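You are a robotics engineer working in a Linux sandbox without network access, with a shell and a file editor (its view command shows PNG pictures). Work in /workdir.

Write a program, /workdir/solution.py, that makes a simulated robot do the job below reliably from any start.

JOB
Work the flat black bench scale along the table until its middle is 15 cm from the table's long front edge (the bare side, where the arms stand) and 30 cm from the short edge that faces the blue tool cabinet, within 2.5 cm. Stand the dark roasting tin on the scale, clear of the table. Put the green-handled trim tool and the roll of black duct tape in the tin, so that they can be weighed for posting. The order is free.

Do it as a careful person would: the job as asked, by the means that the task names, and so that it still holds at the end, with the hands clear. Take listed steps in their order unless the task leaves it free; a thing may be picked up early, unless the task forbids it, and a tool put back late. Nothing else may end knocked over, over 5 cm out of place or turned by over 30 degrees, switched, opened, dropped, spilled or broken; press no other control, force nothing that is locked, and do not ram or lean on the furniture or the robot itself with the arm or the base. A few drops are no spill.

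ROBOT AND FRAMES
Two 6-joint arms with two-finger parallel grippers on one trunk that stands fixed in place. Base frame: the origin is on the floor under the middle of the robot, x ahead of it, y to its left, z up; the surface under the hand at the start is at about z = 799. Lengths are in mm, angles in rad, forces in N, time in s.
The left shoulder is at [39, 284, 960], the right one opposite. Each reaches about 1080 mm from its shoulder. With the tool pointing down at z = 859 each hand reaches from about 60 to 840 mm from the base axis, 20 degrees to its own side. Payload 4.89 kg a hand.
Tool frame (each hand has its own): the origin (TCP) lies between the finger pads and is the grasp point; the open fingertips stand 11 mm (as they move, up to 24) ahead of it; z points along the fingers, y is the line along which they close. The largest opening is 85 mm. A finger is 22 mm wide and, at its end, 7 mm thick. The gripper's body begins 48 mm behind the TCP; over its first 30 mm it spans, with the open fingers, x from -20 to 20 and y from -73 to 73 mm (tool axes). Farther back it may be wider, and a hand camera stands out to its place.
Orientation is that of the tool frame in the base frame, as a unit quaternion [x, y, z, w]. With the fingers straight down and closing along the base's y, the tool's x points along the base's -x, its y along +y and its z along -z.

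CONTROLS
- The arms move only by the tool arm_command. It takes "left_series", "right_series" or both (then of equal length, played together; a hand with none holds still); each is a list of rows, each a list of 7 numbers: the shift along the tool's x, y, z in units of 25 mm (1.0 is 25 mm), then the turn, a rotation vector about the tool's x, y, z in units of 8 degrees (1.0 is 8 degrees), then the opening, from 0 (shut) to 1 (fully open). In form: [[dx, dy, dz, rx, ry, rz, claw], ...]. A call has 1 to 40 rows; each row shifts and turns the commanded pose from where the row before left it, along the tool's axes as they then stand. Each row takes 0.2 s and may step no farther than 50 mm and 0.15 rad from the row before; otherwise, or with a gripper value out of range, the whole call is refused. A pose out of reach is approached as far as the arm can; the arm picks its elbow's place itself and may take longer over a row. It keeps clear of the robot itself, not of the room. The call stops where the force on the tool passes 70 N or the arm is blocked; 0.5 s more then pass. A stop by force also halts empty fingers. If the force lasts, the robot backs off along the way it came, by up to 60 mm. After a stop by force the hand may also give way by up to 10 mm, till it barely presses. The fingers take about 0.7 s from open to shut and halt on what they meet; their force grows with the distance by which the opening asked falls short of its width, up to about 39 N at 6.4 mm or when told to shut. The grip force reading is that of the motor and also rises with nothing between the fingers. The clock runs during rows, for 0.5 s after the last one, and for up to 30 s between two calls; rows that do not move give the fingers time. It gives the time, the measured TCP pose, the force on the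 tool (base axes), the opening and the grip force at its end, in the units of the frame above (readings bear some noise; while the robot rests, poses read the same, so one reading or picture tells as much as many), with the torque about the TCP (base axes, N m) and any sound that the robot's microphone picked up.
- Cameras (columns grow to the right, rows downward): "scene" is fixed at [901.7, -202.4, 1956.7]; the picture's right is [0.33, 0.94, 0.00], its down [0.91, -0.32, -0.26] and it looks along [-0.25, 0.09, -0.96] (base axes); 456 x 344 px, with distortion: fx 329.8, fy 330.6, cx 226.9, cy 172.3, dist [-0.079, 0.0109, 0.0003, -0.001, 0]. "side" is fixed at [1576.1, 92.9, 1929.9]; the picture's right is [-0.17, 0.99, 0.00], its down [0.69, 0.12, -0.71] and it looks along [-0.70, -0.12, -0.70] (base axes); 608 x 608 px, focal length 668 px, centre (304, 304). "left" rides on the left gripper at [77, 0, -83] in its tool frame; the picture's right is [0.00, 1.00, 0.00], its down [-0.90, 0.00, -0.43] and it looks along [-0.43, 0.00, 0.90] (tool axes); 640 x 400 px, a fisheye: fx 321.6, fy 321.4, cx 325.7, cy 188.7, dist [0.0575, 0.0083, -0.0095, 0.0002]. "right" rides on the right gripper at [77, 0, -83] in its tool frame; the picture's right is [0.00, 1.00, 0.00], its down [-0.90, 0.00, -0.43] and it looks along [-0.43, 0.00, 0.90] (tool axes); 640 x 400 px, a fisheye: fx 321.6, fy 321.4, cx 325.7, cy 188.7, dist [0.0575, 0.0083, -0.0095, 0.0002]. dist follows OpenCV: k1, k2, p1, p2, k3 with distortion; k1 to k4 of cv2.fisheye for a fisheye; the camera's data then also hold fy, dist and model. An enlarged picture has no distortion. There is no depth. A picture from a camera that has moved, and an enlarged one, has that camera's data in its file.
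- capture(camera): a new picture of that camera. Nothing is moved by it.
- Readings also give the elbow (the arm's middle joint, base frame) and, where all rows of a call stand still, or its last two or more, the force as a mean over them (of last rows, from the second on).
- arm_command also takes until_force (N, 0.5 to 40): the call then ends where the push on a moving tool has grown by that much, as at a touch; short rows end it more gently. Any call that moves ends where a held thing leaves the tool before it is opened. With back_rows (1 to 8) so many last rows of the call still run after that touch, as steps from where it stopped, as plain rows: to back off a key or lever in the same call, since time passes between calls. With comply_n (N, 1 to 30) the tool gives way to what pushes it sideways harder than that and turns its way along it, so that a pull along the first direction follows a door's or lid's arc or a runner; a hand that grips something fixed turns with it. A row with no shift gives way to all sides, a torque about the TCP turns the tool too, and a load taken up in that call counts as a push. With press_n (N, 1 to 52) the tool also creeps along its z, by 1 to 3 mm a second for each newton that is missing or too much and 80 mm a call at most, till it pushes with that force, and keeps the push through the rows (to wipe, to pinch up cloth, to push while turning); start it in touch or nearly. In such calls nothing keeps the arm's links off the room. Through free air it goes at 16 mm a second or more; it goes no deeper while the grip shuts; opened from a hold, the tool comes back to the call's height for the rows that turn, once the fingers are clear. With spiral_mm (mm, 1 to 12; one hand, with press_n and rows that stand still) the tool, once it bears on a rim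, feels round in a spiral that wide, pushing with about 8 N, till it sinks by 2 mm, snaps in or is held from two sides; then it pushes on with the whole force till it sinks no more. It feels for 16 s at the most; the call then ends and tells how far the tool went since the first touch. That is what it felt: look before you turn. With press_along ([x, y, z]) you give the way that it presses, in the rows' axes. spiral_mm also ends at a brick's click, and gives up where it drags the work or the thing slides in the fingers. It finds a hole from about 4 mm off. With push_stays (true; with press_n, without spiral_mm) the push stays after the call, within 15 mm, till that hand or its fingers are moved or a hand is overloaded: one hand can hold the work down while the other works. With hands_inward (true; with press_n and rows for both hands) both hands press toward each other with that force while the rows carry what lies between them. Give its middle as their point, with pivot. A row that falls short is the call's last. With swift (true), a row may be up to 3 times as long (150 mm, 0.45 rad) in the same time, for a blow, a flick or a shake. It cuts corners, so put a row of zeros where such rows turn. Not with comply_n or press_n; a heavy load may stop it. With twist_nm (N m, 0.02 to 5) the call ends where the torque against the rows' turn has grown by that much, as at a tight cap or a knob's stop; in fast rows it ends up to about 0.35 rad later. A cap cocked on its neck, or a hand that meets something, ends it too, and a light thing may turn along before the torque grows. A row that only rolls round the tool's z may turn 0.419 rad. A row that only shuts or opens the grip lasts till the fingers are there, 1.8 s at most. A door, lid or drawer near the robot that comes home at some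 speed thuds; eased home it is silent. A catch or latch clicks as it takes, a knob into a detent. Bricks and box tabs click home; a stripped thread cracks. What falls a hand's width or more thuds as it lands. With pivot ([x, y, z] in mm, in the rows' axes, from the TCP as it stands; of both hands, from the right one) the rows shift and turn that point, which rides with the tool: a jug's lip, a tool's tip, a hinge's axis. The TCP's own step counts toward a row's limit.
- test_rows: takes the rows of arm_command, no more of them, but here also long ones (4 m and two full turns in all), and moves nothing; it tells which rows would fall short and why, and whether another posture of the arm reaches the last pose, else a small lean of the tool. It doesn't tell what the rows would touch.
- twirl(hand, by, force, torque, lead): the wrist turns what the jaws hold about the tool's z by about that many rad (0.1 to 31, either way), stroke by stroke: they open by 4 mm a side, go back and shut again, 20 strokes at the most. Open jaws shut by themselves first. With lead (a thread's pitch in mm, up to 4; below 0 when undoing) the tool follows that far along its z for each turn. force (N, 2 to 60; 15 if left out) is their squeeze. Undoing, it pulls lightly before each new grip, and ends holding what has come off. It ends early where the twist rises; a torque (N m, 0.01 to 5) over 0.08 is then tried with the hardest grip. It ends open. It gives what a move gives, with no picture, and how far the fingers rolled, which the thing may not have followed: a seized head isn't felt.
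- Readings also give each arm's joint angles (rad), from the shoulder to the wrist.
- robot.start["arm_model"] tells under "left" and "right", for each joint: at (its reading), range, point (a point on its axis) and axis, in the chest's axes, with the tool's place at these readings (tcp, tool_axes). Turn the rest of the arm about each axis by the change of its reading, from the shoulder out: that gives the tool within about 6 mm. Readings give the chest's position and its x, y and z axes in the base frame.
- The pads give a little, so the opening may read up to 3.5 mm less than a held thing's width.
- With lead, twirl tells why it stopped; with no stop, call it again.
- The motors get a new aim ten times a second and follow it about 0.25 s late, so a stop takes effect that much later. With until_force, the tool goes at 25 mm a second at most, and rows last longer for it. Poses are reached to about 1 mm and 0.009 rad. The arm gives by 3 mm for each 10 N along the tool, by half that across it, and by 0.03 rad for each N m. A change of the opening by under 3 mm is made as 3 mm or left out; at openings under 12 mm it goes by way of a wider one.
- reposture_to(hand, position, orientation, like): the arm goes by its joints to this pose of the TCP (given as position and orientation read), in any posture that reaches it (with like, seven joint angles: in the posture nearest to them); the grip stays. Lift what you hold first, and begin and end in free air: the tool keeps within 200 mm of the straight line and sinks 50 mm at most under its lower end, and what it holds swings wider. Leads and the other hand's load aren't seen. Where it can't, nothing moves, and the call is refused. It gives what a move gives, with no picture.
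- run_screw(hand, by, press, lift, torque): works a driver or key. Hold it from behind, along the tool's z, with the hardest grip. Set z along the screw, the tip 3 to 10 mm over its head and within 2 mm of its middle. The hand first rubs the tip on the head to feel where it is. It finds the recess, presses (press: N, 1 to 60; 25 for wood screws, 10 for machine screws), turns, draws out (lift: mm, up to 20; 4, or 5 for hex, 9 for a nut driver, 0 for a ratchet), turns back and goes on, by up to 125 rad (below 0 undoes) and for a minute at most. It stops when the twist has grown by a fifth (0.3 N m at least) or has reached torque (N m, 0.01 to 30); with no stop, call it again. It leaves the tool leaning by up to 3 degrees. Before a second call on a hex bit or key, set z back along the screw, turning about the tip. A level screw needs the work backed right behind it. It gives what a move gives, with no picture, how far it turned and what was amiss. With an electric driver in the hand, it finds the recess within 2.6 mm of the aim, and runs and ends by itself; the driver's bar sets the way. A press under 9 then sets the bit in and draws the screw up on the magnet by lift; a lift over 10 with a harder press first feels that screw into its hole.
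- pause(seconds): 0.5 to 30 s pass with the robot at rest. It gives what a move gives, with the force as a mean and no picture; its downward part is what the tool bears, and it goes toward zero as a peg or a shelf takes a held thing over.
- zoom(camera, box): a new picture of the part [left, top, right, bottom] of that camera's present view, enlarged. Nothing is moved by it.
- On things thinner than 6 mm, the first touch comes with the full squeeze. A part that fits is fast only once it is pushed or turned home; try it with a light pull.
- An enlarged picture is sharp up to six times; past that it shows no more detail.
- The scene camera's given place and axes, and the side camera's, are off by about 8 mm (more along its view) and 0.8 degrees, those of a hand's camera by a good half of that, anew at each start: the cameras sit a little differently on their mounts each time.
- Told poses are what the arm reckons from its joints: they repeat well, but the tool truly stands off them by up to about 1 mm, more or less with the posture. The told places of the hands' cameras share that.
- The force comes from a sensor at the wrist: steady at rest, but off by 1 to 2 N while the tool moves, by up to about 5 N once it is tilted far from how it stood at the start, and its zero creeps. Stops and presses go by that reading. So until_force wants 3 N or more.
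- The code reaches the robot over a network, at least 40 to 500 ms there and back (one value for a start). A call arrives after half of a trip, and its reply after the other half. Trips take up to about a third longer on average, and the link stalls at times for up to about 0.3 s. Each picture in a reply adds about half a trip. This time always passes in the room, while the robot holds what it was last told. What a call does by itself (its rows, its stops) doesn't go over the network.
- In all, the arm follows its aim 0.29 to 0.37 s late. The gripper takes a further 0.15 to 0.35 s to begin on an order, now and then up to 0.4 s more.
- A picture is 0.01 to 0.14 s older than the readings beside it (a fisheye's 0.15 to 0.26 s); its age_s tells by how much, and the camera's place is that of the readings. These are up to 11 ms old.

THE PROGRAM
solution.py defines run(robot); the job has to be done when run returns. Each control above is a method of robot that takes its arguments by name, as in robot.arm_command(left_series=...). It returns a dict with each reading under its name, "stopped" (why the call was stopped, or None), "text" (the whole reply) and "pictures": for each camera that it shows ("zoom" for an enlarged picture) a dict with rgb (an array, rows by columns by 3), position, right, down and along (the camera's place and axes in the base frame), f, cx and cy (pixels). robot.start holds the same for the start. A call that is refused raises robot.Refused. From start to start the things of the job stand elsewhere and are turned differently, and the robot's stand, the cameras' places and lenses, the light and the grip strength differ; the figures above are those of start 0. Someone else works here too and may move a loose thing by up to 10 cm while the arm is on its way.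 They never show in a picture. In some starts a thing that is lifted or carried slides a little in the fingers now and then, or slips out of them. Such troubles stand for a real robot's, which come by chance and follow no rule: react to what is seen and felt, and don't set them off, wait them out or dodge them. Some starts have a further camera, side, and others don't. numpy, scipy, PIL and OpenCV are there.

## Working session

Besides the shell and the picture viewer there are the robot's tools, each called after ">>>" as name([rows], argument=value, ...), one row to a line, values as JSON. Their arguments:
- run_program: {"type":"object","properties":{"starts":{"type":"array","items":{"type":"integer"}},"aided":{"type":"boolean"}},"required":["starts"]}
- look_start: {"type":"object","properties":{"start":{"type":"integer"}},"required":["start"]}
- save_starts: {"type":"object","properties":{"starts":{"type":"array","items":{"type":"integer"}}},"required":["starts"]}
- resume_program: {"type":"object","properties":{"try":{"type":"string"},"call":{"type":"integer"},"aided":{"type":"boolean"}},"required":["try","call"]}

Start 0 reads:
t: 0.0
left_position: [562.3, 206.2, 1116.4]
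left_orientation: [0.0, 1.0, 0.0, 0.0]
left_force: [0.0, 0.0, 0.0]
left_ft_torque: [0.0, 0.0, 0.0]
left_width: 85.0
left_finger_force: 0.0
left_joint angles: [0.154, 0.089, 0.0, 1.545, 1.634, 1.571, 0.154]
left_elbow: [97.1, 407.1, 1383.0]
right_position: [498.3, -257.3, 1061.9]
right_orientation: [0.001, 1.0, 0.0, 0.0]
right_force: [0.0, 0.0, 0.0]
right_ft_torque: [0.0, 0.0, 0.0]
right_width: 85.0
right_finger_force: 0.1
right_joint angles: [0.065, -0.084, 0.0, 1.859, 1.775, 1.571, 0.066]
right_elbow: [24.0, -415.0, 1383.1]
chest position: [-0.0, -0.1, 959.8]
chest axes: [[1.0, -0.0002, 0.0], [0.0002, 1.0, 0.0], [0.0, 0.0, 1.0]]
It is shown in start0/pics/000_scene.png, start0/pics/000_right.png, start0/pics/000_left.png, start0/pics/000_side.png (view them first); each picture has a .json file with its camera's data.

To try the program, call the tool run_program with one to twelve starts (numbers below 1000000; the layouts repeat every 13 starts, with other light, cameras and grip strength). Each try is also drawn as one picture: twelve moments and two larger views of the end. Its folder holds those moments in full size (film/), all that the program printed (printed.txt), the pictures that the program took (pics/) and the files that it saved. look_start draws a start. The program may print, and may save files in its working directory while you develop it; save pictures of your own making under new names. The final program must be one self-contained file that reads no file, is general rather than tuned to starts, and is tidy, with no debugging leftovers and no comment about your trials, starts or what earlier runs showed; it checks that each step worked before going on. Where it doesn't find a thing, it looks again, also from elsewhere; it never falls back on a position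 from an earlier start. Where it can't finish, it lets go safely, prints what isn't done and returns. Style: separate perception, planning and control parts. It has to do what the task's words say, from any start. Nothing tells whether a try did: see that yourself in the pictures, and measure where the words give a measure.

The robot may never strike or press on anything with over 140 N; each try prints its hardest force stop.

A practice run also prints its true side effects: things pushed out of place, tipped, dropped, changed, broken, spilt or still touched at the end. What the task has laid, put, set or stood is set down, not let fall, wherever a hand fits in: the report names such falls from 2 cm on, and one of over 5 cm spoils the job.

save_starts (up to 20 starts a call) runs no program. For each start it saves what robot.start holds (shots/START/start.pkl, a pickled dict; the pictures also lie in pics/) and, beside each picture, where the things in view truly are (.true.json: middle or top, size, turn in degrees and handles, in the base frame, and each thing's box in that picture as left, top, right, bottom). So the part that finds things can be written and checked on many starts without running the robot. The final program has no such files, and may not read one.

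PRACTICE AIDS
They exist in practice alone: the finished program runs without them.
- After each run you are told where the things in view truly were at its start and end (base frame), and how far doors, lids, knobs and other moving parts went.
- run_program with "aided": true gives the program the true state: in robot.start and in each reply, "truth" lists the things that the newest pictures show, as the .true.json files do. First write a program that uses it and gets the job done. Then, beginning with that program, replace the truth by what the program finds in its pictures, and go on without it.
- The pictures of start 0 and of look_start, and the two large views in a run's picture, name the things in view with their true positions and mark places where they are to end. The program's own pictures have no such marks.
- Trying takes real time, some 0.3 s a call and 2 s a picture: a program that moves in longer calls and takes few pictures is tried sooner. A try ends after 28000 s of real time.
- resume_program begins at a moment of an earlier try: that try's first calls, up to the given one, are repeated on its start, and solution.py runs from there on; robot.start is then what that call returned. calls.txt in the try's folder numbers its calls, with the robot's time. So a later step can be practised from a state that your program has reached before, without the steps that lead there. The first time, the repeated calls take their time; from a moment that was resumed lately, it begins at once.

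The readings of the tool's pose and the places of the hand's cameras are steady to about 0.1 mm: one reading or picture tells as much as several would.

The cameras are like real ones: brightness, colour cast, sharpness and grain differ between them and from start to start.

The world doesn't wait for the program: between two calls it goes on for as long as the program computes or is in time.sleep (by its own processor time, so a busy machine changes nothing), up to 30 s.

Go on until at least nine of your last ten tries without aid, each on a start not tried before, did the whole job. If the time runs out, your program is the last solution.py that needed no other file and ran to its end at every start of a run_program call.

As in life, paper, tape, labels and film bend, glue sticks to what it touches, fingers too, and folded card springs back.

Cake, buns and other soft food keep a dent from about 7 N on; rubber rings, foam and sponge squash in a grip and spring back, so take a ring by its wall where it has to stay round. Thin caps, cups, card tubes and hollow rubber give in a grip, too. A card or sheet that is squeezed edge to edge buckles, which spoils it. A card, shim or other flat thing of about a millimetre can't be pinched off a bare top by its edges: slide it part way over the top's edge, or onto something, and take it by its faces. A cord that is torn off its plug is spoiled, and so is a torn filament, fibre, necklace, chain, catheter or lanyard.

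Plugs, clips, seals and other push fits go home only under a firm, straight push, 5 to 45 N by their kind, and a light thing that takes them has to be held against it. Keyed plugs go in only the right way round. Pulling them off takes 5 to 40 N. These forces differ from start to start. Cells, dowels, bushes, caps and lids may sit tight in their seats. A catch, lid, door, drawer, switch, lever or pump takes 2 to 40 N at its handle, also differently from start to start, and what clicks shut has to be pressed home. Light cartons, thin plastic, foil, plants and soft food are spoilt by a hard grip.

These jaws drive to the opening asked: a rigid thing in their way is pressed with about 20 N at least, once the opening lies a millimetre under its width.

```bash
cd /workdir; ls -laR . | head -50; cat start0/pics/*.json; nproc; free -g; python3 -c "import cv2, numpy, scipy; print(cv2.__version__, numpy.__version__, scipy.__version__)"; pip list 2>/dev/null
```

```text
.:
total 16
drwxr-xr-x  4 agent agent 4096 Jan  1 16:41 .
drwxr-xr-x 22 root  root  4096 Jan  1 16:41 ..
drwxr-xr-x  2 agent agent 4096 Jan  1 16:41 pics
drwxr-xr-x  3 agent agent 4096 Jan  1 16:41 start0

./pics:
total 8
drwxr-xr-x 2 agent agent 4096 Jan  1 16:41 .
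drwxr-xr-x 4 agent agent 4096 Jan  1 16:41 ..

./start0:
total 12
drwxr-xr-x 3 agent agent 4096 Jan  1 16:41 .
drwxr-xr-x 4 agent agent 4096 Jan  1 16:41 ..
drwxr-xr-x 2 agent agent 4096 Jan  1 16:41 pics

./start0/pics:
total 1716
drwxr-xr-x 2 agent agent   4096 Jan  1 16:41 .
drwxr-xr-x 3 agent agent   4096 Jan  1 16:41 ..
-rw-r--r-- 1 agent agent    267 Jan  1  1970 000_left.json
-rw-r--r-- 1 agent agent 383579 Jan  1  1970 000_left.png
-rw-r--r-- 1 agent agent    267 Jan  1  1970 000_right.json
-rw-r--r-- 1 agent agent 414583 Jan  1  1970 000_right.png
-rw-r--r-- 1 agent agent    272 Jan  1  1970 000_scene.json
-rw-r--r-- 1 agent agent 276950 Jan  1  1970 000_scene.png
-rw-r--r-- 1 agent agent    196 Jan  1  1970 000_side.json
-rw-r--r-- 1 agent agent 648635 Jan  1  1970 000_side.png
{"position": [486.0, 205.8, 1200.3], "right": [-0.0007, 1.0, 0.001], "down": [0.9028, 0.0002, 0.4302], "along": [0.4302, 0.0012, -0.9028], "f": 321.6, "cx": 325.7, "cy": 188.7, "fy": 321.4, "dist": [0.0575, 0.0083, -0.0095, 0.0002], "model": "fisheye", "age_s": 0.22}{"position": [422.2, -257.3, 1144.2], "right": [-0.0003, 1.0, 0.0004], "down": [0.9025, 0.0, 0.4308], "along": [0.4308, 0.0004, -0.9025], "f": 321.6, "cx": 325.7, "cy": 188.7, "fy": 321.4, "dist": [0.0575, 0.0083, -0.0095, 0.0002], "model": "fisheye", "age_s": 0.223}{"position": [901.7, -202.4, 1956.7], "right": [0.3333, 0.9428, 0.0], "down": [0.9093, -0.3214, -0.2642], "along": [-0.2491, 0.088, -0.9645], "f": 329.8, "cx": 226.9, "cy": 172.3, "fy": 330.6, "dist": [-0.079, 0.0109, 0.0003, -0.001, 0], "model": "radial", "age_s": 0.037}{"position": [1576.1, 92.9, 1929.9], "right": [-0.1676, 0.9859, 0.0], "down": [0.6897, 0.1172, -0.7145], "along": [-0.7044, -0.1197, -0.6996], "f": 668.5, "cx": 304.0, "cy": 304.0, "age_s": 0.027}2
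               total        used        free      shared  buff/cache   available
Mem:               3           0           3           0           0           3
Swap:              0           0           0
4.12.0 2.3.5 1.16.1
```

View /workdir/start0/pics/000_scene.png

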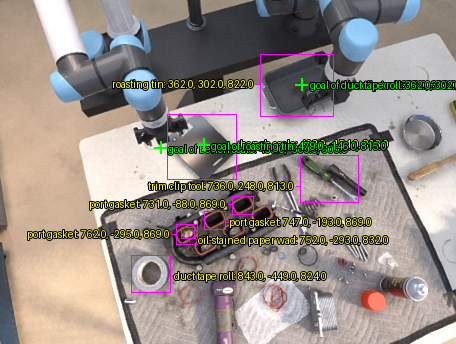

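View /workdir/start0/pics/000_side.png

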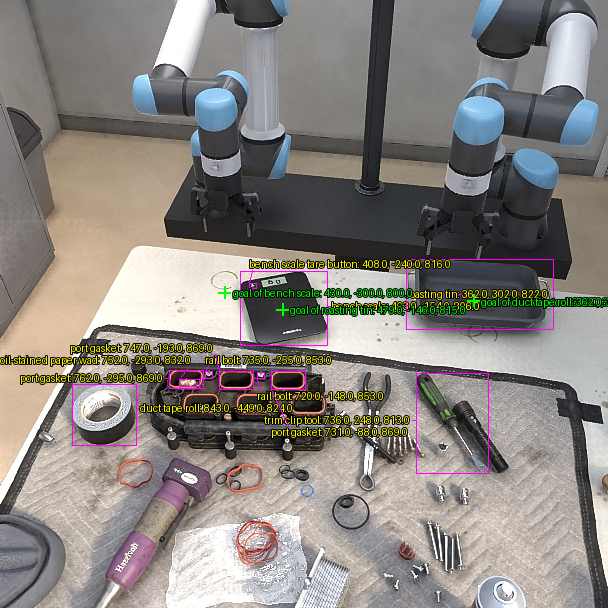

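View /workdir/start0/pics/000_left.png

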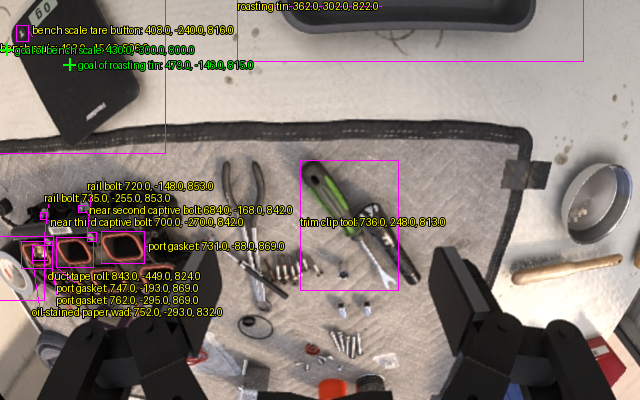

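View /workdir/start0/pics/000_right.png

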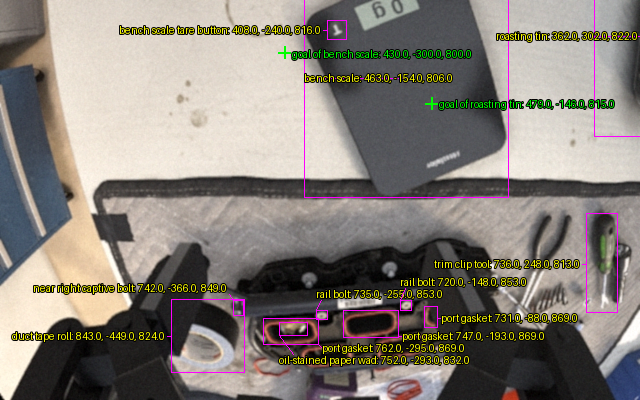

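>>> save_starts(starts=[0,1,2,3,4,5,6,7,8,9,10,11,12,13,14,15,16,17,18,19])

```text
shots/0: start.pkl, pics/000_scene.true.json, pics/000_right.true.json, pics/000_left.true.json, pics/000_side.true.json
shots/1: start.pkl, pics/000_scene.true.json, pics/000_right.true.json, pics/000_left.true.json, pics/000_side.true.json
shots/2: start.pkl, pics/000_scene.true.json, pics/000_right.true.json, pics/000_left.true.json, pics/000_side.true.json
shots/3: start.pkl, pics/000_scene.true.json, pics/000_right.true.json, pics/000_left.true.json, pics/000_side.true.json
shots/4: start.pkl, pics/000_scene.true.json, pics/000_right.true.json, pics/000_left.true.json, pics/000_side.true.json
shots/5: start.pkl, pics/000_scene.true.json, pics/000_right.true.json, pics/000_left.true.json, pics/000_side.true.json
shots/6: start.pkl, pics/000_scene.true.json, pics/000_right.true.json, pics/000_left.true.json, pics/000_side.true.json
shots/7: start.pkl, pics/000_scene.true.json, pics/000_right.true.json, pics/000_left.true.json, pics/000_side.true.json
shots/8: start.pkl, pics/000_scene.true.json, pics/000_right.true.json, pics/000_left.true.json, pics/000_side.true.json
shots/9: start.pkl, pics/000_scene.true.json, pics/000_right.true.json, pics/000_left.true.json, pics/000_side.true.json
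shots/10: start.pkl, pics/000_scene.true.json, pics/000_right.true.json, pics/000_left.true.json, pics/000_side.true.json
shots/11: start.pkl, pics/000_scene.true.json, pics/000_right.true.json, pics/000_left.true.json, pics/000_side.true.json
shots/12: start.pkl, pics/000_scene.true.json, pics/000_right.true.json, pics/000_left.true.json, pics/000_side.true.json
shots/13: start.pkl, pics/000_scene.true.json, pics/000_right.true.json, pics/000_left.true.json, pics/000_side.true.json
shots/14: start.pkl, pics/000_scene.true.json, pics/000_right.true.json, pics/000_left.true.json, pics/000_side.true.json
shots/15: start.pkl, pics/000_scene.true.json, pics/000_right.true.json, pics/000_left.true.json, pics/000_side.true.json
shots/16: start.pkl, pics/000_scene.true.json, pics/000_right.true.json, pics/000_left.true.json, pics/000_side.true.json
shots/17: start.pkl, pics/000_scene.true.json, pics/000_right.true.json, pics/000_left.true.json, pics/000_side.true.json
shots/18: start.pkl, pics/000_scene.true.json, pics/000_right.true.json, pics/000_left.true.json, pics/000_side.true.json
shots/19: start.pkl, pics/000_scene.true.json, pics/000_right.true.json, pics/000_left.true.json, pics/000_side.true.json
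```

```bash
cd /workdir; ls shots/0 shots/0/pics shots/1/pics; cat shots/0/pics/000_scene.true.json; echo; python3 -c "
import pickle,pprint
s=pickle.load(open('shots/0/start.pkl','rb'))
for k,v in s.items():
    if k=='pictures':
        for c,p in v.items(): print(c,{kk:(vv.shape if hasattr(vv,'shape') and vv.ndim>1 else vv) for kk,vv in p.items()})
    else: print(k,':',v)
"
```

```text
shots/0:
pics
start.pkl

shots/0/pics:
000_left.json
000_left.png
000_left.true.json
000_right.json
000_right.png
000_right.true.json
000_scene.json
000_scene.png
000_scene.true.json
000_side.json
000_side.png
000_side.true.json

shots/1/pics:
000_left.json
000_left.png
000_left.true.json
000_right.json
000_right.png
000_right.true.json
000_scene.json
000_scene.png
000_scene.true.json
000_side.json
000_side.png
000_side.true.json
{"time_s": 0.0, "things": [{"name": "bench scale", "centre": [463.0, -154.0, 806.0], "size": [170.0, 220.0, 18.0], "yaw": -65.0, "tilt": 0, "foot_top_z": [797.0, 815.0], "box": [167, 114, 236, 179]}, {"name": "bare table strip", "top": [425.0, 200.0, 797.0], "size": [1540.0, 270.0], "yaw": -90.0}, {"name": "roasting tin", "centre": [362.0, 302.0, 822.0], "size": [340.0, 200.0, 50.0], "yaw": -86.0, "tilt": 0, "foot_top_z": [797.0, 847.0], "handles": [[350.0, 469.0, 844.0], [374.0, 135.0, 844.0]], "box": [260, 54, 333, 116]}, {"name": "bench scale pan", "top": [479.0, -146.0, 815.0], "size": [146.0, 140.0], "yaw": -65.0}, {"name": "trim clip tool", "centre": [736.0, 248.0, 813.0], "size": [146.0, 222.0, 30.0], "yaw": -90.0, "tilt": 2, "foot_top_z": [794.0, 832.0], "box": [300, 155, 358, 202]}, {"name": "duct tape roll", "centre": [843.0, -449.0, 824.0], "size": [116.0, 116.0, 49.0], "yaw": -90.0, "tilt": 0, "foot_top_z": [800.0, 849.0], "box": [131, 255, 170,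 292]}, {"name": "bench scale tare button", "centre": [408.0, -240.0, 816.0], "handles": [[408.0, -240.0, 818.0]], "moves": "slides", "axis": [0.0, 0.0, -1.0], "now": -0.0, "shut_open": [0.0, 2.0]}, {"name": "near third captive bolt", "centre": [700.0, -270.0, 842.0], "moves": "slides", "axis": [0.0, 0.0, 1.0], "now": -0.0, "shut_open": [0.0, 10.0]}, {"name": "near second captive bolt", "centre": [684.0, -168.0, 842.0], "moves": "slides", "axis": [0.0, 0.0, 1.0], "now": -0.0, "shut_open": [0.0, 10.0]}, {"name": "rail bolt", "centre": [735.0, -255.0, 853.0], "size": [13.0, 13.0, 26.0], "yaw": -90.0, "tilt": 0, "foot_top_z": [840.0, 865.0]}, {"name": "rail bolt", "centre": [720.0, -148.0, 853.0], "size": [13.0, 13.0, 26.0], "yaw": -90.0, "tilt": 0, "foot_top_z": [840.0, 865.0]}, {"name": "port gasket", "centre": [747.0, -193.0, 869.0], "size": [68.0, 50.0, 6.0], "yaw": -90.0, "tilt": 0, "foot_top_z": [866.0, 872.0], "box": [204, 211, 225, 229]}, {"name": "port gasket", "centre": [762.0, -295.0, 869.0], "size": [68.0, 50.0, 6.0], "yaw": -90.0, "tilt": 0, "foot_top_z": [866.0, 872.0], "box": [176, 224, 197, 244]}, {"name": "near right captive bolt", "centre": [742.0, -366.0, 849.0], "moves": "slides", "axis": [0.0, 0.0, 1.0], "now": -0.0, "shut_open": [0.0, 10.0]}, {"name": "oil-stained paper wad", "centre": [752.0, -293.0, 832.0], "corners": [[766.0, -312.0, 845.0], [765.0, -273.0, 846.0], [739.0, -275.0, 821.0], [737.0, -310.0, 819.0]], "top_z": 860.0, "box": [181, 227, 194, 238]}, {"name": "port gasket", "centre": [731.0, -88.0, 869.0], "size": [68.0, 50.0, 6.0], "yaw": -90.0, "tilt": 0, "foot_top_z": [866.0, 872.0], "box": [232, 196, 253, 214]}]}
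stopped : None
text : t: 0.0
left_position: [562.3, 206.2, 1116.4]
left_orientation: [0.0, 1.0, 0.0, 0.0]
left_force: [0.0, 0.0, 0.0]
left_ft_torque: [0.0, 0.0, 0.0]
left_width: 85.0
left_finger_force: 0.0
left_joint angles: [0.154, 0.089, 0.0, 1.545, 1.634, 1.571, 0.154]
left_elbow: [97.1, 407.1, 1383.0]
right_position: [498.3, -257.3, 1061.9]
right_orientation: [0.001, 1.0, 0.0, 0.0]
right_force: [0.0, 0.0, 0.0]
right_ft_torque: [0.0, 0.0, 0.0]
right_width: 85.0
right_finger_force: 0.1
right_joint angles: [0.065, -0.084, 0.0, 1.859, 1.775, 1.571, 0.066]
right_elbow: [24.0, -415.0, 1383.1]
chest position: [-0.0, -0.1, 959.8]
chest axes: [[1.0, -0.0002, 0.0], [0.0002, 1.0, 0.0], [0.0, 0.0, 1.0]]
t : 0.0
left_position : [562.3, 206.2, 1116.4]
left_orientation : [0.0, 1.0, 0.0, 0.0]
left_force : [0.0, 0.0, 0.0]
left_ft_torque : [0.0, 0.0, 0.0]
left_width : 85.0
left_finger_force : 0.0
left_joint angles : [0.154, 0.089, 0.0, 1.545, 1.634, 1.571, 0.154]
left_elbow : [97.1, 407.1, 1383.0]
right_position : [498.3, -257.3, 1061.9]
right_orientation : [0.001, 1.0, 0.0, 0.0]
right_force : [0.0, 0.0, 0.0]
right_ft_torque : [0.0, 0.0, 0.0]
right_width : 85.0
right_finger_force : 0.1
right_joint angles : [0.065, -0.084, 0.0, 1.859, 1.775, 1.571, 0.066]
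right_elbow : [24.0, -415.0, 1383.1]
chest position : [-0.0, -0.1, 959.8]
chest axes : [[1.0, -0.0002, 0.0], [0.0002, 1.0, 0.0], [0.0, 0.0, 1.0]]
scene {'position': array([ 901.7, -202.4, 1956.7]), 'right': array([0.3333, 0.9428, 0.    ]), 'down': array([ 0.9093, -0.3214, -0.2642]), 'along': array([-0.2491,  0.088 , -0.9645]), 'f': 329.8, 'cx': 226.9, 'cy': 172.3, 'fy': 330.6, 'dist': array([-0.079 ,  0.0109,  0.0003, -0.001 ,  0.    ]), 'model': 'radial', 'age_s': 0.037, 'rgb': (344, 456, 3)}
right {'position': array([ 422.2, -257.3, 1144.2]), 'right': array([-3.e-04,  1.e+00,  4.e-04]), 'down': array([0.9025, 0.    , 0.4308]), 'along': array([ 4.308e-01,  4.000e-04, -9.025e-01]), 'f': 321.6, 'cx': 325.7, 'cy': 188.7, 'fy': 321.4, 'dist': array([ 0.0575,  0.0083, -0.0095,  0.0002]), 'model': 'fisheye', 'age_s': 0.223, 'rgb': (400, 640, 3)}
left {'position': array([ 486. ,  205.8, 1200.3]), 'right': array([-7.e-04,  1.e+00,  1.e-03]), 'down': array([9.028e-01, 2.000e-04, 4.302e-01]), 'along': array([ 0.4302,  0.0012, -0.9028]), 'f': 321.6, 'cx': 325.7, 'cy': 188.7, 'fy': 321.4, 'dist': array([ 0.0575,  0.0083, -0.0095,  0.0002]), 'model': 'fisheye', 'age_s': 0.22, 'rgb': (400, 640, 3)}
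side {'position': array([1576.1,   92.9, 1929.9]), 'right': array([-0.1676,  0.9859,  0.    ]), 'down': array([ 0.6897,  0.1172, -0.7145]), 'along': array([-0.7044, -0.1197, -0.6996]), 'f': 668.5, 'cx': 304.0, 'cy': 304.0, 'age_s': 0.027, 'rgb': (608, 608, 3)}
arm_model : {'left': {'at': [0.15376, 0.08988, 0.0, 1.54427, 1.63345, 1.57062, 0.15359], 'range': [[-2.96706, 2.96706], [-1.65806, 1.95477], [0.0, 0.0], [0.03491, 2.86234], [-1.15192, 4.76475], [-2.96706, 2.96706], [-3.05433, 3.05433]], 'point': [[60.0, 420.0, 0.0], [38.9, 283.6, 0.0], [38.9, 283.6, 0.0], [96.6, 407.2, 423.3], [483.2, 347.3, 398.5], [463.7, 221.8, 398.5], [562.5, 206.5, 298.5]], 'axis': [[0.0, 0.0, -1.0], [0.1532, 0.9882, 0.0], [0.0, 0.0, 0.0], [0.1532, 0.9882, 0.0], [-0.1532, -0.9882, 0.0], [0.9882, -0.1532, -0.0006], [0.0007, 0.0001, 1.0]], 'slides': [False, False, False, False, False, False, False], 'tcp': [562.4, 206.5, 156.4], 'tool_axes': [[-1.0, 0.0002, 0.0007], [0.0002, 1.0, -0.0001], [-0.0007, -0.0001, -1.0]]}, 'right': {'at': [0.06528, -0.08447, 0.0, 1.85947, 1.775, 1.57115, 0.06597], 'range': [[-2.96706, 2.96706], [-1.65806, 1.95477], [0.0, 0.0], [0.03491, 2.86234], [-1.15192, 4.76475], [-2.96706, 2.96706], [-3.05433, 3.05433]], 'point': [[60.0, -420.0, 0.0], [51.0, -282.3, 0.0], [51.0, -282.3, 0.0], [23.8, -415.4, 423.5], [406.8, -390.3, 344.0], [398.5, -263.6, 344.0], [498.3, -257.1, 244.0]], 'axis': [[0.0, 0.0, 1.0], [-0.0653, 0.9979, 0.0], [0.0, 0.0, 0.0], [-0.0653, 0.9979, 0.0], [0.0653, -0.9979, 0.0], [-0.9979, -0.0653, 0.0], [0.0, -0.0004, -1.0]], 'slides': [False, False, False, False, False, False, False], 'tcp': [498.3, -257.2, 102.0], 'tool_axes': [[-1.0, 0.0007, 0.0], [0.0007, 1.0, -0.0004], [0.0, -0.0004, -1.0]]}}
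```

```bash
cd /workdir; cat > ov.py <<'E'
import pickle,json,glob,numpy as np,cv2
for i in range(20):
    s=pickle.load(open(f'shots/{i}/start.pkl','rb'))
    th={}
    for f in glob.glob(f'shots/{i}/pics/*.true.json'):
        for t in json.load(open(f))['things']: th.setdefault(t['name'],t)
    print('==',i,list(s['pictures']),s['left_position'],s['right_position'],s['chest position'],s['pictures']['scene']['position'], s['pictures']['scene']['rgb'].shape)
    for n in ['bench scale','bare table strip','roasting tin','trim clip tool','duct tape roll','bench scale tare button','bench scale pan']:
        t=th.get(n)
        if t: print('   ',n,t.get('centre',t.get('top')),t.get('size'),t.get('yaw'),t.get('foot_top_z'))
    print('   ',sorted(th))
E
python3 ov.py
```

```text
== 0 ['scene', 'right', 'left', 'side'] [562.3, 206.2, 1116.4] [498.3, -257.3, 1061.9] [-0.0, -0.1, 959.8] [ 901.7 -202.4 1956.7] (344, 456, 3)
    bench scale [463.0, -154.0, 806.0] [170.0, 220.0, 18.0] -65.0 [797.0, 815.0]
    bare table strip [425.0, 200.0, 797.0] [1540.0, 270.0] -90.0 None
    roasting tin [362.0, 302.0, 822.0] [340.0, 200.0, 50.0] -86.0 [797.0, 847.0]
    trim clip tool [736.0, 248.0, 813.0] [146.0, 222.0, 30.0] -90.0 [794.0, 832.0]
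    duct tape roll [843.0, -449.0, 824.0] [116.0, 116.0, 49.0] -90.0 [800.0, 849.0]
    bench scale tare button [408.0, -240.0, 816.0] None None None
    bench scale pan [479.0, -146.0, 815.0] [146.0, 140.0] -65.0 None
    ['bare table strip', 'bench scale', 'bench scale pan', 'bench scale tare button', 'duct tape roll', 'near right captive bolt', 'near second captive bolt', 'near third captive bolt', 'oil-stained paper wad', 'port gasket', 'rail bolt', 'roasting tin', 'trim clip tool']
== 1 ['scene', 'right', 'left', 'side'] [522.3, 204.4, 1131.2] [553.3, -352.5, 1124.8] [-0.1, -0.1, 959.9] [ 206.9 -102.  1957.5] (344, 456, 3)
    bench scale [487.0, -133.0, 806.0] [170.0, 220.0, 18.0] -65.0 [797.0, 815.0]
    bare table strip [475.0, 200.0, 797.0] [1540.0, 270.0] -90.0 None
    roasting tin [498.0, 254.0, 822.0] [340.0, 200.0, 50.0] 110.0 [797.0, 847.0]
    trim clip tool [786.0, 248.0, 813.0] [146.0, 222.0, 30.0] -90.0 [794.0, 832.0]
    duct tape roll [857.0, -466.0, 824.0] [116.0, 116.0, 49.0] 85.0 [800.0, 849.0]
    bench scale tare button [432.0, -219.0, 816.0] None None None
    bench scale pan [503.0, -125.0, 815.0] [146.0, 140.0] -65.0 None
    ['bare table strip', 'bench scale', 'bench scale pan', 'bench scale tare button', 'duct tape roll', 'dust cap', 'flashlight', 'near right captive bolt', 'oil-stained paper wad', 'port gasket', 'rail bolt', 'roasting tin', 'trim clip tool']
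== 2 ['scene', 'right', 'left', 'side'] [624.0, 225.3, 1091.0] [498.6, -256.0, 1135.4] [-0.1, -0.0, 960.0] [ 922.6  174.3 2037.8] (344, 456, 3)
    bench scale [535.0, -160.0, 806.0] [170.0, 220.0, 18.0] -65.0 [797.0, 815.0]
    bare table strip [525.0, 200.0, 797.0] [1540.0, 270.0] -90.0 None
    roasting tin [524.0, 417.0, 822.0] [340.0, 200.0, 50.0] -92.0 [797.0, 847.0]
    trim clip tool [836.0, 248.0, 813.0] [146.0, 222.0, 30.0] -90.0 [794.0, 832.0]
    duct tape roll [943.0, -449.0, 824.0] [116.0, 116.0, 49.0] -90.0 [800.0, 849.0]
    bench scale tare button [480.0, -246.0, 816.0] None None None
    bench scale pan [551.0, -153.0, 815.0] [146.0, 140.0] -65.0 None
    ['13 mm hex socket', 'bare table strip', 'bench scale', 'bench scale pan', 'bench scale tare button', 'duct tape roll', 'flashlight', 'hose pliers', 'near left captive bolt', 'pliers handle', 'roasting tin', 'rusty hex screw', 'star-drive screw', 'trim clip tool']
== 3 ['scene', 'right', 'left', 'side'] [579.1, 128.8, 1080.7] [587.1, -267.8, 1142.1] [0.2, -0.1, 959.8] [ 439.1  118.2 2040.9] (344, 456, 3)
    bench scale [498.0, -188.0, 806.0] [170.0, 220.0, 18.0] -65.0 [797.0, 815.0]
    bare table strip [475.0, 150.0, 797.0] [1540.0, 270.0] -90.0 None
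    roasting tin [438.0, 304.0, 822.0] [340.0, 200.0, 50.0] 78.0 [797.0, 847.0]
    trim clip tool [786.0, 198.0, 813.0] [146.0, 222.0, 30.0] -90.0 [794.0, 832.0]
    duct tape roll [893.0, -499.0, 824.0] [116.0, 116.0, 49.0] -90.0 [800.0, 849.0]
    bench scale tare button [443.0, -274.0, 816.0] None None None
    bench scale pan [514.0, -180.0, 815.0] [146.0, 140.0] -65.0 None
    ['bare table strip', 'bench scale', 'bench scale pan', 'bench scale tare button', 'duct tape roll', 'flashlight', 'near left captive bolt', 'near second captive bolt', 'near third captive bolt', 'port gasket', 'rail bolt', 'roasting tin', 'trim clip tool']
== 4 ['scene', 'right', 'left', 'side'] [585.2, 235.1, 1164.2] [538.0, -155.6, 1065.6] [0.1, -0.2, 960.1] [ 914.7  189.1 2014.1] (344, 456, 3)
    bench scale [485.0, -106.0, 806.0] [170.0, 220.0, 18.0] -65.0 [797.0, 815.0]
    bare table strip [475.0, 250.0, 797.0] [1540.0, 270.0] -90.0 None
    roasting tin [502.0, 404.0, 822.0] [340.0, 200.0, 50.0] 84.0 [797.0, 847.0]
    trim clip tool [786.0, 298.0, 813.0] [146.0, 222.0, 30.0] -90.0 [794.0, 832.0]
    duct tape roll [893.0, -399.0, 824.0] [116.0, 116.0, 49.0] -90.0 [800.0, 849.0]
    bench scale tare button [430.0, -192.0, 816.0] None None None
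    bench scale pan [501.0, -98.0, 815.0] [146.0, 140.0] -65.0 None
    ['bare table strip', 'bench scale', 'bench scale pan', 'bench scale tare button', 'duct tape roll', 'intake manifold', 'near right captive bolt', 'oil-stained paper wad', 'port gasket', 'rail bolt', 'roasting tin', 'trim clip tool']
== 5 ['scene', 'right', 'left', 'side'] [588.6, 258.0, 1076.3] [518.6, -212.4, 1103.5] [-0.0, -0.0, 960.0] [ 490.  -141.6 2051.9] (344, 456, 3)
    bench scale [480.0, -138.0, 806.0] [170.0, 220.0, 18.0] -65.0 [797.0, 815.0]
    bare table strip [475.0, 200.0, 797.0] [1540.0, 270.0] -90.0 None
    roasting tin [474.0, 366.0, 822.0] [340.0, 200.0, 50.0] -53.0 [797.0, 847.0]
    trim clip tool [786.0, 248.0, 813.0] [146.0, 222.0, 30.0] -90.0 [794.0, 832.0]
    duct tape roll [893.0, -449.0, 824.0] [116.0, 116.0, 49.0] -90.0 [800.0, 849.0]
    bench scale tare button [425.0, -224.0, 816.0] None None None
    bench scale pan [496.0, -130.0, 815.0] [146.0, 140.0] -65.0 None
    ['13 mm hex socket', 'bare table strip', 'bench scale', 'bench scale pan', 'bench scale tare button', 'duct tape roll', 'flashlight', 'near second captive bolt', 'near third captive bolt', 'port gasket', 'rail bolt', 'roasting tin', 'star-drive screw', 'trim clip tool']
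== 6 ['scene', 'right', 'left', 'side'] [635.7, 272.1, 1065.6] [532.5, -175.4, 1134.8] [0.1, 0.0, 960.0] [ 399.1  -17.7 2118. ] (344, 456, 3)
    bench scale [500.0, -100.0, 806.0] [170.0, 220.0, 18.0] -65.0 [797.0, 815.0]
    bare table strip [475.0, 250.0, 797.0] [1540.0, 270.0] -90.0 None
    roasting tin [474.0, 522.0, 822.0] [340.0, 200.0, 50.0] -109.0 [797.0, 847.0]
    trim clip tool [786.0, 298.0, 813.0] [146.0, 222.0, 30.0] -90.0 [794.0, 832.0]
    duct tape roll [819.0, -476.0, 824.0] [116.0, 116.0, 49.0] 168.0 [800.0, 849.0]
    bench scale tare button [445.0, -186.0, 816.0] None None None
    bench scale pan [516.0, -92.0, 815.0] [146.0, 140.0] -65.0 None
    ['13 mm hex socket', 'bare table strip', 'bench scale', 'bench scale pan', 'bench scale tare button', 'duct tape roll', 'flashlight', 'hose pliers', 'near left captive bolt', 'pliers handle', 'roasting tin', 'rusty hex screw', 'star-drive screw', 'trim clip tool']
== 7 ['scene', 'right', 'left', 'side'] [537.0, 161.6, 1092.3] [599.3, -313.8, 1084.5] [-0.0, -0.0, 960.2] [1108.    74.4 2328.3] (344, 456, 3)
    bench scale [487.0, -191.0, 806.0] [170.0, 220.0, 18.0] -65.0 [797.0, 815.0]
    bare table strip [475.0, 150.0, 797.0] [1540.0, 270.0] -90.0 None
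    roasting tin [521.0, 346.0, 822.0] [340.0, 200.0, 50.0] 91.0 [797.0, 847.0]
    trim clip tool [786.0, 198.0, 813.0] [146.0, 222.0, 30.0] -90.0 [794.0, 832.0]
    duct tape roll [817.0, -579.0, 824.0] [116.0, 116.0, 49.0] -9.0 [800.0, 849.0]
    bench scale tare button [432.0, -277.0, 816.0] None None None
    bench scale pan [503.0, -183.0, 815.0] [146.0, 140.0] -65.0 None
    ['bare table strip', 'bench scale', 'bench scale pan', 'bench scale tare button', 'duct tape roll', 'near right captive bolt', 'near second captive bolt', 'near third captive bolt', 'oil-stained paper wad', 'port gasket', 'rail bolt', 'roasting tin', 'trim clip tool']
== 8 ['scene', 'right', 'left', 'side'] [549.5, 110.4, 1133.7] [629.4, -402.4, 1065.4] [-0.1, -0.1, 960.1] [ 811.  -143.9 2041. ] (344, 456, 3)
    bench scale [542.0, -211.0, 806.0] [170.0, 220.0, 18.0] -65.0 [797.0, 815.0]
    bare table strip [525.0, 150.0, 797.0] [1540.0, 270.0] -90.0 None
    roasting tin [522.0, 245.0, 822.0] [340.0, 200.0, 50.0] 52.0 [797.0, 847.0]
    trim clip tool [836.0, 198.0, 813.0] [146.0, 222.0, 30.0] -90.0 [794.0, 832.0]
    duct tape roll [921.0, -548.0, 824.0] [116.0, 116.0, 49.0] 92.0 [800.0, 849.0]
    bench scale tare button [487.0, -297.0, 816.0] None None None
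    bench scale pan [558.0, -204.0, 815.0] [146.0, 140.0] -65.0 None
    ['bare table strip', 'bench scale', 'bench scale pan', 'bench scale tare button', 'duct tape roll', 'dust cap', 'near right captive bolt', 'near second captive bolt', 'oil-stained paper wad', 'port gasket', 'rail bolt', 'roasting tin', 'trim clip tool']
== 9 ['scene', 'right', 'left', 'side'] [579.3, 215.9, 1110.8] [532.9, -334.0, 1096.5] [-0.2, -0.1, 960.0] [ 486.  -216.  1996.8] (344, 456, 3)
    bench scale [512.0, -136.0, 806.0] [170.0, 220.0, 18.0] -65.0 [797.0, 815.0]
    bare table strip [475.0, 200.0, 797.0] [1540.0, 270.0] -90.0 None
    roasting tin [447.0, 204.0, 822.0] [340.0, 200.0, 50.0] -85.0 [797.0, 847.0]
    trim clip tool [786.0, 248.0, 813.0] [146.0, 222.0, 30.0] -90.0 [794.0, 832.0]
    duct tape roll [855.0, -489.0, 824.0] [116.0, 116.0, 49.0] 173.0 [800.0, 849.0]
    bench scale tare button [457.0, -222.0, 816.0] None None None
    bench scale pan [528.0, -129.0, 815.0] [146.0, 140.0] -65.0 None
    ['bare table strip', 'bench scale', 'bench scale pan', 'bench scale tare button', 'duct tape roll', 'dust cap', 'flashlight', 'near right captive bolt', 'near second captive bolt', 'near third captive bolt', 'oil-stained paper wad', 'port gasket', 'rail bolt', 'roasting tin', 'trim clip tool']
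== 10 ['scene', 'right', 'left', 'side'] [571.5, 179.0, 1160.9] [551.9, -237.5, 1154.3] [-0.1, -0.0, 959.9] [ 825.7   13.5 1979.6] (344, 456, 3)
    bench scale [561.0, -158.0, 806.0] [170.0, 220.0, 18.0] -65.0 [797.0, 815.0]
    bare table strip [525.0, 200.0, 797.0] [1540.0, 270.0] -90.0 None
    roasting tin [570.0, 180.0, 822.0] [340.0, 200.0, 50.0] -86.0 [797.0, 847.0]
    trim clip tool [836.0, 248.0, 813.0] [146.0, 222.0, 30.0] -90.0 [794.0, 832.0]
    duct tape roll [943.0, -449.0, 824.0] [116.0, 116.0, 49.0] -90.0 [800.0, 849.0]
    bench scale tare button [506.0, -244.0, 816.0] None None None
    bench scale pan [577.0, -151.0, 815.0] [146.0, 140.0] -65.0 None
    ['bare table strip', 'bench scale', 'bench scale pan', 'bench scale tare button', 'duct tape roll', 'oil-stained paper wad', 'port gasket', 'rail bolt', 'roasting tin', 'trim clip tool']
== 11 ['scene', 'right', 'left', 'side'] [567.7, 252.0, 1068.3] [518.5, -213.0, 1104.3] [-0.0, -0.0, 960.0] [ 819.9  254.4 1948.9] (344, 456, 3)
    bench scale [469.0, -90.0, 806.0] [170.0, 220.0, 18.0] -65.0 [797.0, 815.0]
    bare table strip [425.0, 250.0, 797.0] [1540.0, 270.0] -90.0 None
    roasting tin [426.0, 349.0, 822.0] [340.0, 200.0, 50.0] 10.0 [797.0, 847.0]
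    trim clip tool [736.0, 298.0, 813.0] [146.0, 222.0, 30.0] -90.0 [794.0, 832.0]
    duct tape roll [843.0, -399.0, 824.0] [116.0, 116.0, 49.0] -90.0 [800.0, 849.0]
    bench scale tare button [414.0, -176.0, 816.0] None None None
    bench scale pan [485.0, -82.0, 815.0] [146.0, 140.0] -65.0 None
    ['bare table strip', 'bench scale', 'bench scale pan', 'bench scale tare button', 'duct tape roll', 'flashlight', 'hose pliers', 'near left captive bolt', 'near second captive bolt', 'near third captive bolt', 'port gasket', 'rail bolt', 'roasting tin', 'trim clip tool']
== 12 ['scene', 'right', 'left', 'side'] [539.2, 152.6, 1098.6] [664.5, -392.6, 1106.0] [-0.0, -0.1, 960.0] [ 959.6 -119.9 1983.3] (344, 456, 3)
    bench scale [569.0, -196.0, 806.0] [170.0, 220.0, 18.0] -65.0 [797.0, 815.0]
    bare table strip [525.0, 150.0, 797.0] [1540.0, 270.0] -90.0 None
    roasting tin [533.0, 234.0, 822.0] [340.0, 200.0, 50.0] -80.0 [797.0, 847.0]
    trim clip tool [836.0, 198.0, 813.0] [146.0, 222.0, 30.0] -90.0 [794.0, 832.0]
    duct tape roll [943.0, -499.0, 824.0] [116.0, 116.0, 49.0] -90.0 [800.0, 849.0]
    bench scale tare button [514.0, -282.0, 816.0] None None None
    bench scale pan [585.0, -189.0, 815.0] [146.0, 140.0] -65.0 None
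    ['bare table strip', 'bench scale', 'bench scale pan', 'bench scale tare button', 'duct tape roll', 'dust cap', 'near right captive bolt', 'near third captive bolt', 'oil-stained paper wad', 'port gasket', 'rail bolt', 'roasting tin', 'trim clip tool']
== 13 ['scene', 'right', 'left', 'side'] [614.1, 218.9, 1063.8] [580.2, -225.8, 1141.5] [0.0, 0.2, 960.0] [ 341.2 -182.6 2005.2] (344, 456, 3)
    bench scale [463.0, -154.0, 806.0] [170.0, 220.0, 18.0] -65.0 [797.0, 815.0]
    bare table strip [425.0, 200.0, 797.0] [1540.0, 270.0] -90.0 None
    roasting tin [362.0, 302.0, 822.0] [340.0, 200.0, 50.0] -86.0 [797.0, 847.0]
    trim clip tool [736.0, 248.0, 813.0] [146.0, 222.0, 30.0] -90.0 [794.0, 832.0]
    duct tape roll [843.0, -449.0, 824.0] [116.0, 116.0, 49.0] -90.0 [800.0, 849.0]
    bench scale pan [479.0, -146.0, 815.0] [146.0, 140.0] -65.0 None
    ['13 mm hex socket', 'bare table strip', 'bench scale', 'bench scale pan', 'duct tape roll', 'flashlight', 'hose pliers', 'near second captive bolt', 'near third captive bolt', 'port gasket', 'rail bolt', 'roasting tin', 'star-drive screw', 'trim clip tool']
== 14 ['scene', 'right', 'left', 'side'] [541.7, 144.1, 1162.5] [641.8, -261.5, 1096.7] [-0.0, 0.0, 960.1] [ 474.  -120.5 2028.4] (344, 456, 3)
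    bench scale [487.0, -133.0, 806.0] [170.0, 220.0, 18.0] -65.0 [797.0, 815.0]
    bare table strip [475.0, 200.0, 797.0] [1540.0, 270.0] -90.0 None
    roasting tin [498.0, 254.0, 822.0] [340.0, 200.0, 50.0] 110.0 [797.0, 847.0]
    trim clip tool [786.0, 248.0, 813.0] [146.0, 222.0, 30.0] -90.0 [794.0, 832.0]
    duct tape roll [857.0, -466.0, 824.0] [116.0, 116.0, 49.0] 85.0 [800.0, 849.0]
    bench scale pan [503.0, -125.0, 815.0] [146.0, 140.0] -65.0 None
    ['bare table strip', 'bench scale', 'bench scale pan', 'duct tape roll', 'intake manifold', 'near right captive bolt', 'oil-stained paper wad', 'port gasket', 'rail bolt', 'roasting tin', 'trim clip tool']
== 15 ['scene', 'right', 'left', 'side'] [531.7, 177.5, 1093.3] [585.7, -242.1, 1134.9] [0.1, -0.0, 960.1] [ 674.7  164.9 2075.2] (344, 456, 3)
    bench scale [535.0, -160.0, 806.0] [170.0, 220.0, 18.0] -65.0 [797.0, 815.0]
    bare table strip [525.0, 200.0, 797.0] [1540.0, 270.0] -90.0 None
    roasting tin [524.0, 417.0, 822.0] [340.0, 200.0, 50.0] -92.0 [797.0, 847.0]
    trim clip tool [836.0, 248.0, 813.0] [146.0, 222.0, 30.0] -90.0 [794.0, 832.0]
    duct tape roll [943.0, -449.0, 824.0] [116.0, 116.0, 49.0] -90.0 [800.0, 849.0]
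    bench scale tare button [480.0, -246.0, 816.0] None None None
    bench scale pan [551.0, -153.0, 815.0] [146.0, 140.0] -65.0 None
    ['bare table strip', 'bench scale', 'bench scale pan', 'bench scale tare button', 'duct tape roll', 'near right captive bolt', 'near second captive bolt', 'oil-stained paper wad', 'port gasket', 'rail bolt', 'roasting tin', 'trim clip tool']
== 16 ['scene', 'right', 'left', 'side'] [463.7, 101.0, 1162.4] [615.1, -357.9, 1089.3] [-0.0, -0.1, 960.1] [ 810.4  151.9 2034.7] (344, 456, 3)
    bench scale [498.0, -188.0, 806.0] [170.0, 220.0, 18.0] -65.0 [797.0, 815.0]
    bare table strip [475.0, 150.0, 797.0] [1540.0, 270.0] -90.0 None
    roasting tin [438.0, 304.0, 822.0] [340.0, 200.0, 50.0] 78.0 [797.0, 847.0]
    trim clip tool [786.0, 198.0, 813.0] [146.0, 222.0, 30.0] -90.0 [794.0, 832.0]
    duct tape roll [893.0, -499.0, 824.0] [116.0, 116.0, 49.0] -90.0 [800.0, 849.0]
    bench scale tare button [443.0, -274.0, 816.0] None None None
    bench scale pan [514.0, -180.0, 815.0] [146.0, 140.0] -65.0 None
    ['bare table strip', 'bench scale', 'bench scale pan', 'bench scale tare button', 'duct tape roll', 'dust cap', 'near right captive bolt', 'near second captive bolt', 'oil-stained paper wad', 'port gasket', 'rail bolt', 'roasting tin', 'trim clip tool']
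== 17 ['scene', 'right', 'left', 'side'] [645.5, 254.0, 1084.8] [507.9, -237.0, 1081.8] [0.0, -0.1, 960.3] [ 410.5 -380.8 2327.2] (344, 456, 3)
    bench scale [485.0, -106.0, 806.0] [170.0, 220.0, 18.0] -65.0 [797.0, 815.0]
    bare table strip [475.0, 250.0, 797.0] [1540.0, 270.0] -90.0 None
    roasting tin [502.0, 404.0, 822.0] [340.0, 200.0, 50.0] 84.0 [797.0, 847.0]
    trim clip tool [786.0, 298.0, 813.0] [146.0, 222.0, 30.0] -90.0 [794.0, 832.0]
    duct tape roll [893.0, -399.0, 824.0] [116.0, 116.0, 49.0] -90.0 [800.0, 849.0]
    bench scale tare button [430.0, -192.0, 816.0] None None None
    bench scale pan [501.0, -98.0, 815.0] [146.0, 140.0] -65.0 None
    ['13 mm hex socket', 'bare table strip', 'bench scale', 'bench scale pan', 'bench scale tare button', 'duct tape roll', 'flashlight', 'hose pliers', 'near left captive bolt', 'near second captive bolt', 'near third captive bolt', 'pliers handle', 'roasting tin', 'rusty hex screw', 'star-drive screw', 'trim clip tool']
== 18 ['scene', 'right', 'left', 'side'] [636.8, 277.2, 1077.7] [556.7, -273.6, 1065.7] [0.0, -0.2, 959.8] [ 293.8   59.7 2029.9] (344, 456, 3)
    bench scale [480.0, -138.0, 806.0] [170.0, 220.0, 18.0] -65.0 [797.0, 815.0]
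    bare table strip [475.0, 200.0, 797.0] [1540.0, 270.0] -90.0 None
    roasting tin [474.0, 366.0, 822.0] [340.0, 200.0, 50.0] -53.0 [797.0, 847.0]
    trim clip tool [786.0, 248.0, 813.0] [146.0, 222.0, 30.0] -90.0 [794.0, 832.0]
    duct tape roll [893.0, -449.0, 824.0] [116.0, 116.0, 49.0] -90.0 [800.0, 849.0]
    bench scale tare button [425.0, -224.0, 816.0] None None None
    bench scale pan [496.0, -130.0, 815.0] [146.0, 140.0] -65.0 None
    ['bare table strip', 'bench scale', 'bench scale pan', 'bench scale tare button', 'duct tape roll', 'flashlight', 'near right captive bolt', 'near second captive bolt', 'near third captive bolt', 'oil-stained paper wad', 'port gasket', 'rail bolt', 'roasting tin', 'trim clip tool']
== 19 ['scene', 'right', 'left', 'side'] [520.4, 299.9, 1091.2] [530.0, -182.4, 1071.4] [-0.0, 0.0, 960.0] [ 834.2 -150.8 2077.5] (344, 456, 3)
    bench scale [500.0, -100.0, 806.0] [170.0, 220.0, 18.0] -65.0 [797.0, 815.0]
    bare table strip [475.0, 250.0, 797.0] [1540.0, 270.0] -90.0 None
    roasting tin [474.0, 522.0, 822.0] [340.0, 200.0, 50.0] -109.0 [797.0, 847.0]
    trim clip tool [786.0, 298.0, 813.0] [146.0, 222.0, 30.0] -90.0 [794.0, 832.0]
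    duct tape roll [819.0, -476.0, 824.0] [116.0, 116.0, 49.0] 168.0 [800.0, 849.0]
    bench scale tare button [445.0, -186.0, 816.0] None None None
    bench scale pan [516.0, -92.0, 815.0] [146.0, 140.0] -65.0 None
    ['bare table strip', 'bench scale', 'bench scale pan', 'bench scale tare button', 'duct tape roll', 'near right captive bolt', 'near second captive bolt', 'near third captive bolt', 'oil-stained paper wad', 'port gasket', 'rail bolt', 'roasting tin', 'trim clip tool']
```

```bash
cd /workdir; mkdir -p v; python3 -c "
import pickle,numpy as np,cv2
for k,rng in enumerate([range(0,6),range(6,12),range(12,18)]):
  ims=[]
  for i in rng:
    s=pickle.load(open(f'shots/{i}/start.pkl','rb'))
    im=cv2.resize(s['pictures']['scene']['rgb'],(684,516),interpolation=cv2.INTER_CUBIC)[:,:,::-1].copy()
    cv2.putText(im,str(i),(5,30),0,1,(0,0,255),2)
    ims.append(im)
  cv2.imwrite(f'v/sc{k}.png',np.vstack([np.hstack(ims[:3]),np.hstack(ims[3:])]))
"
```

```text
(no output)
```

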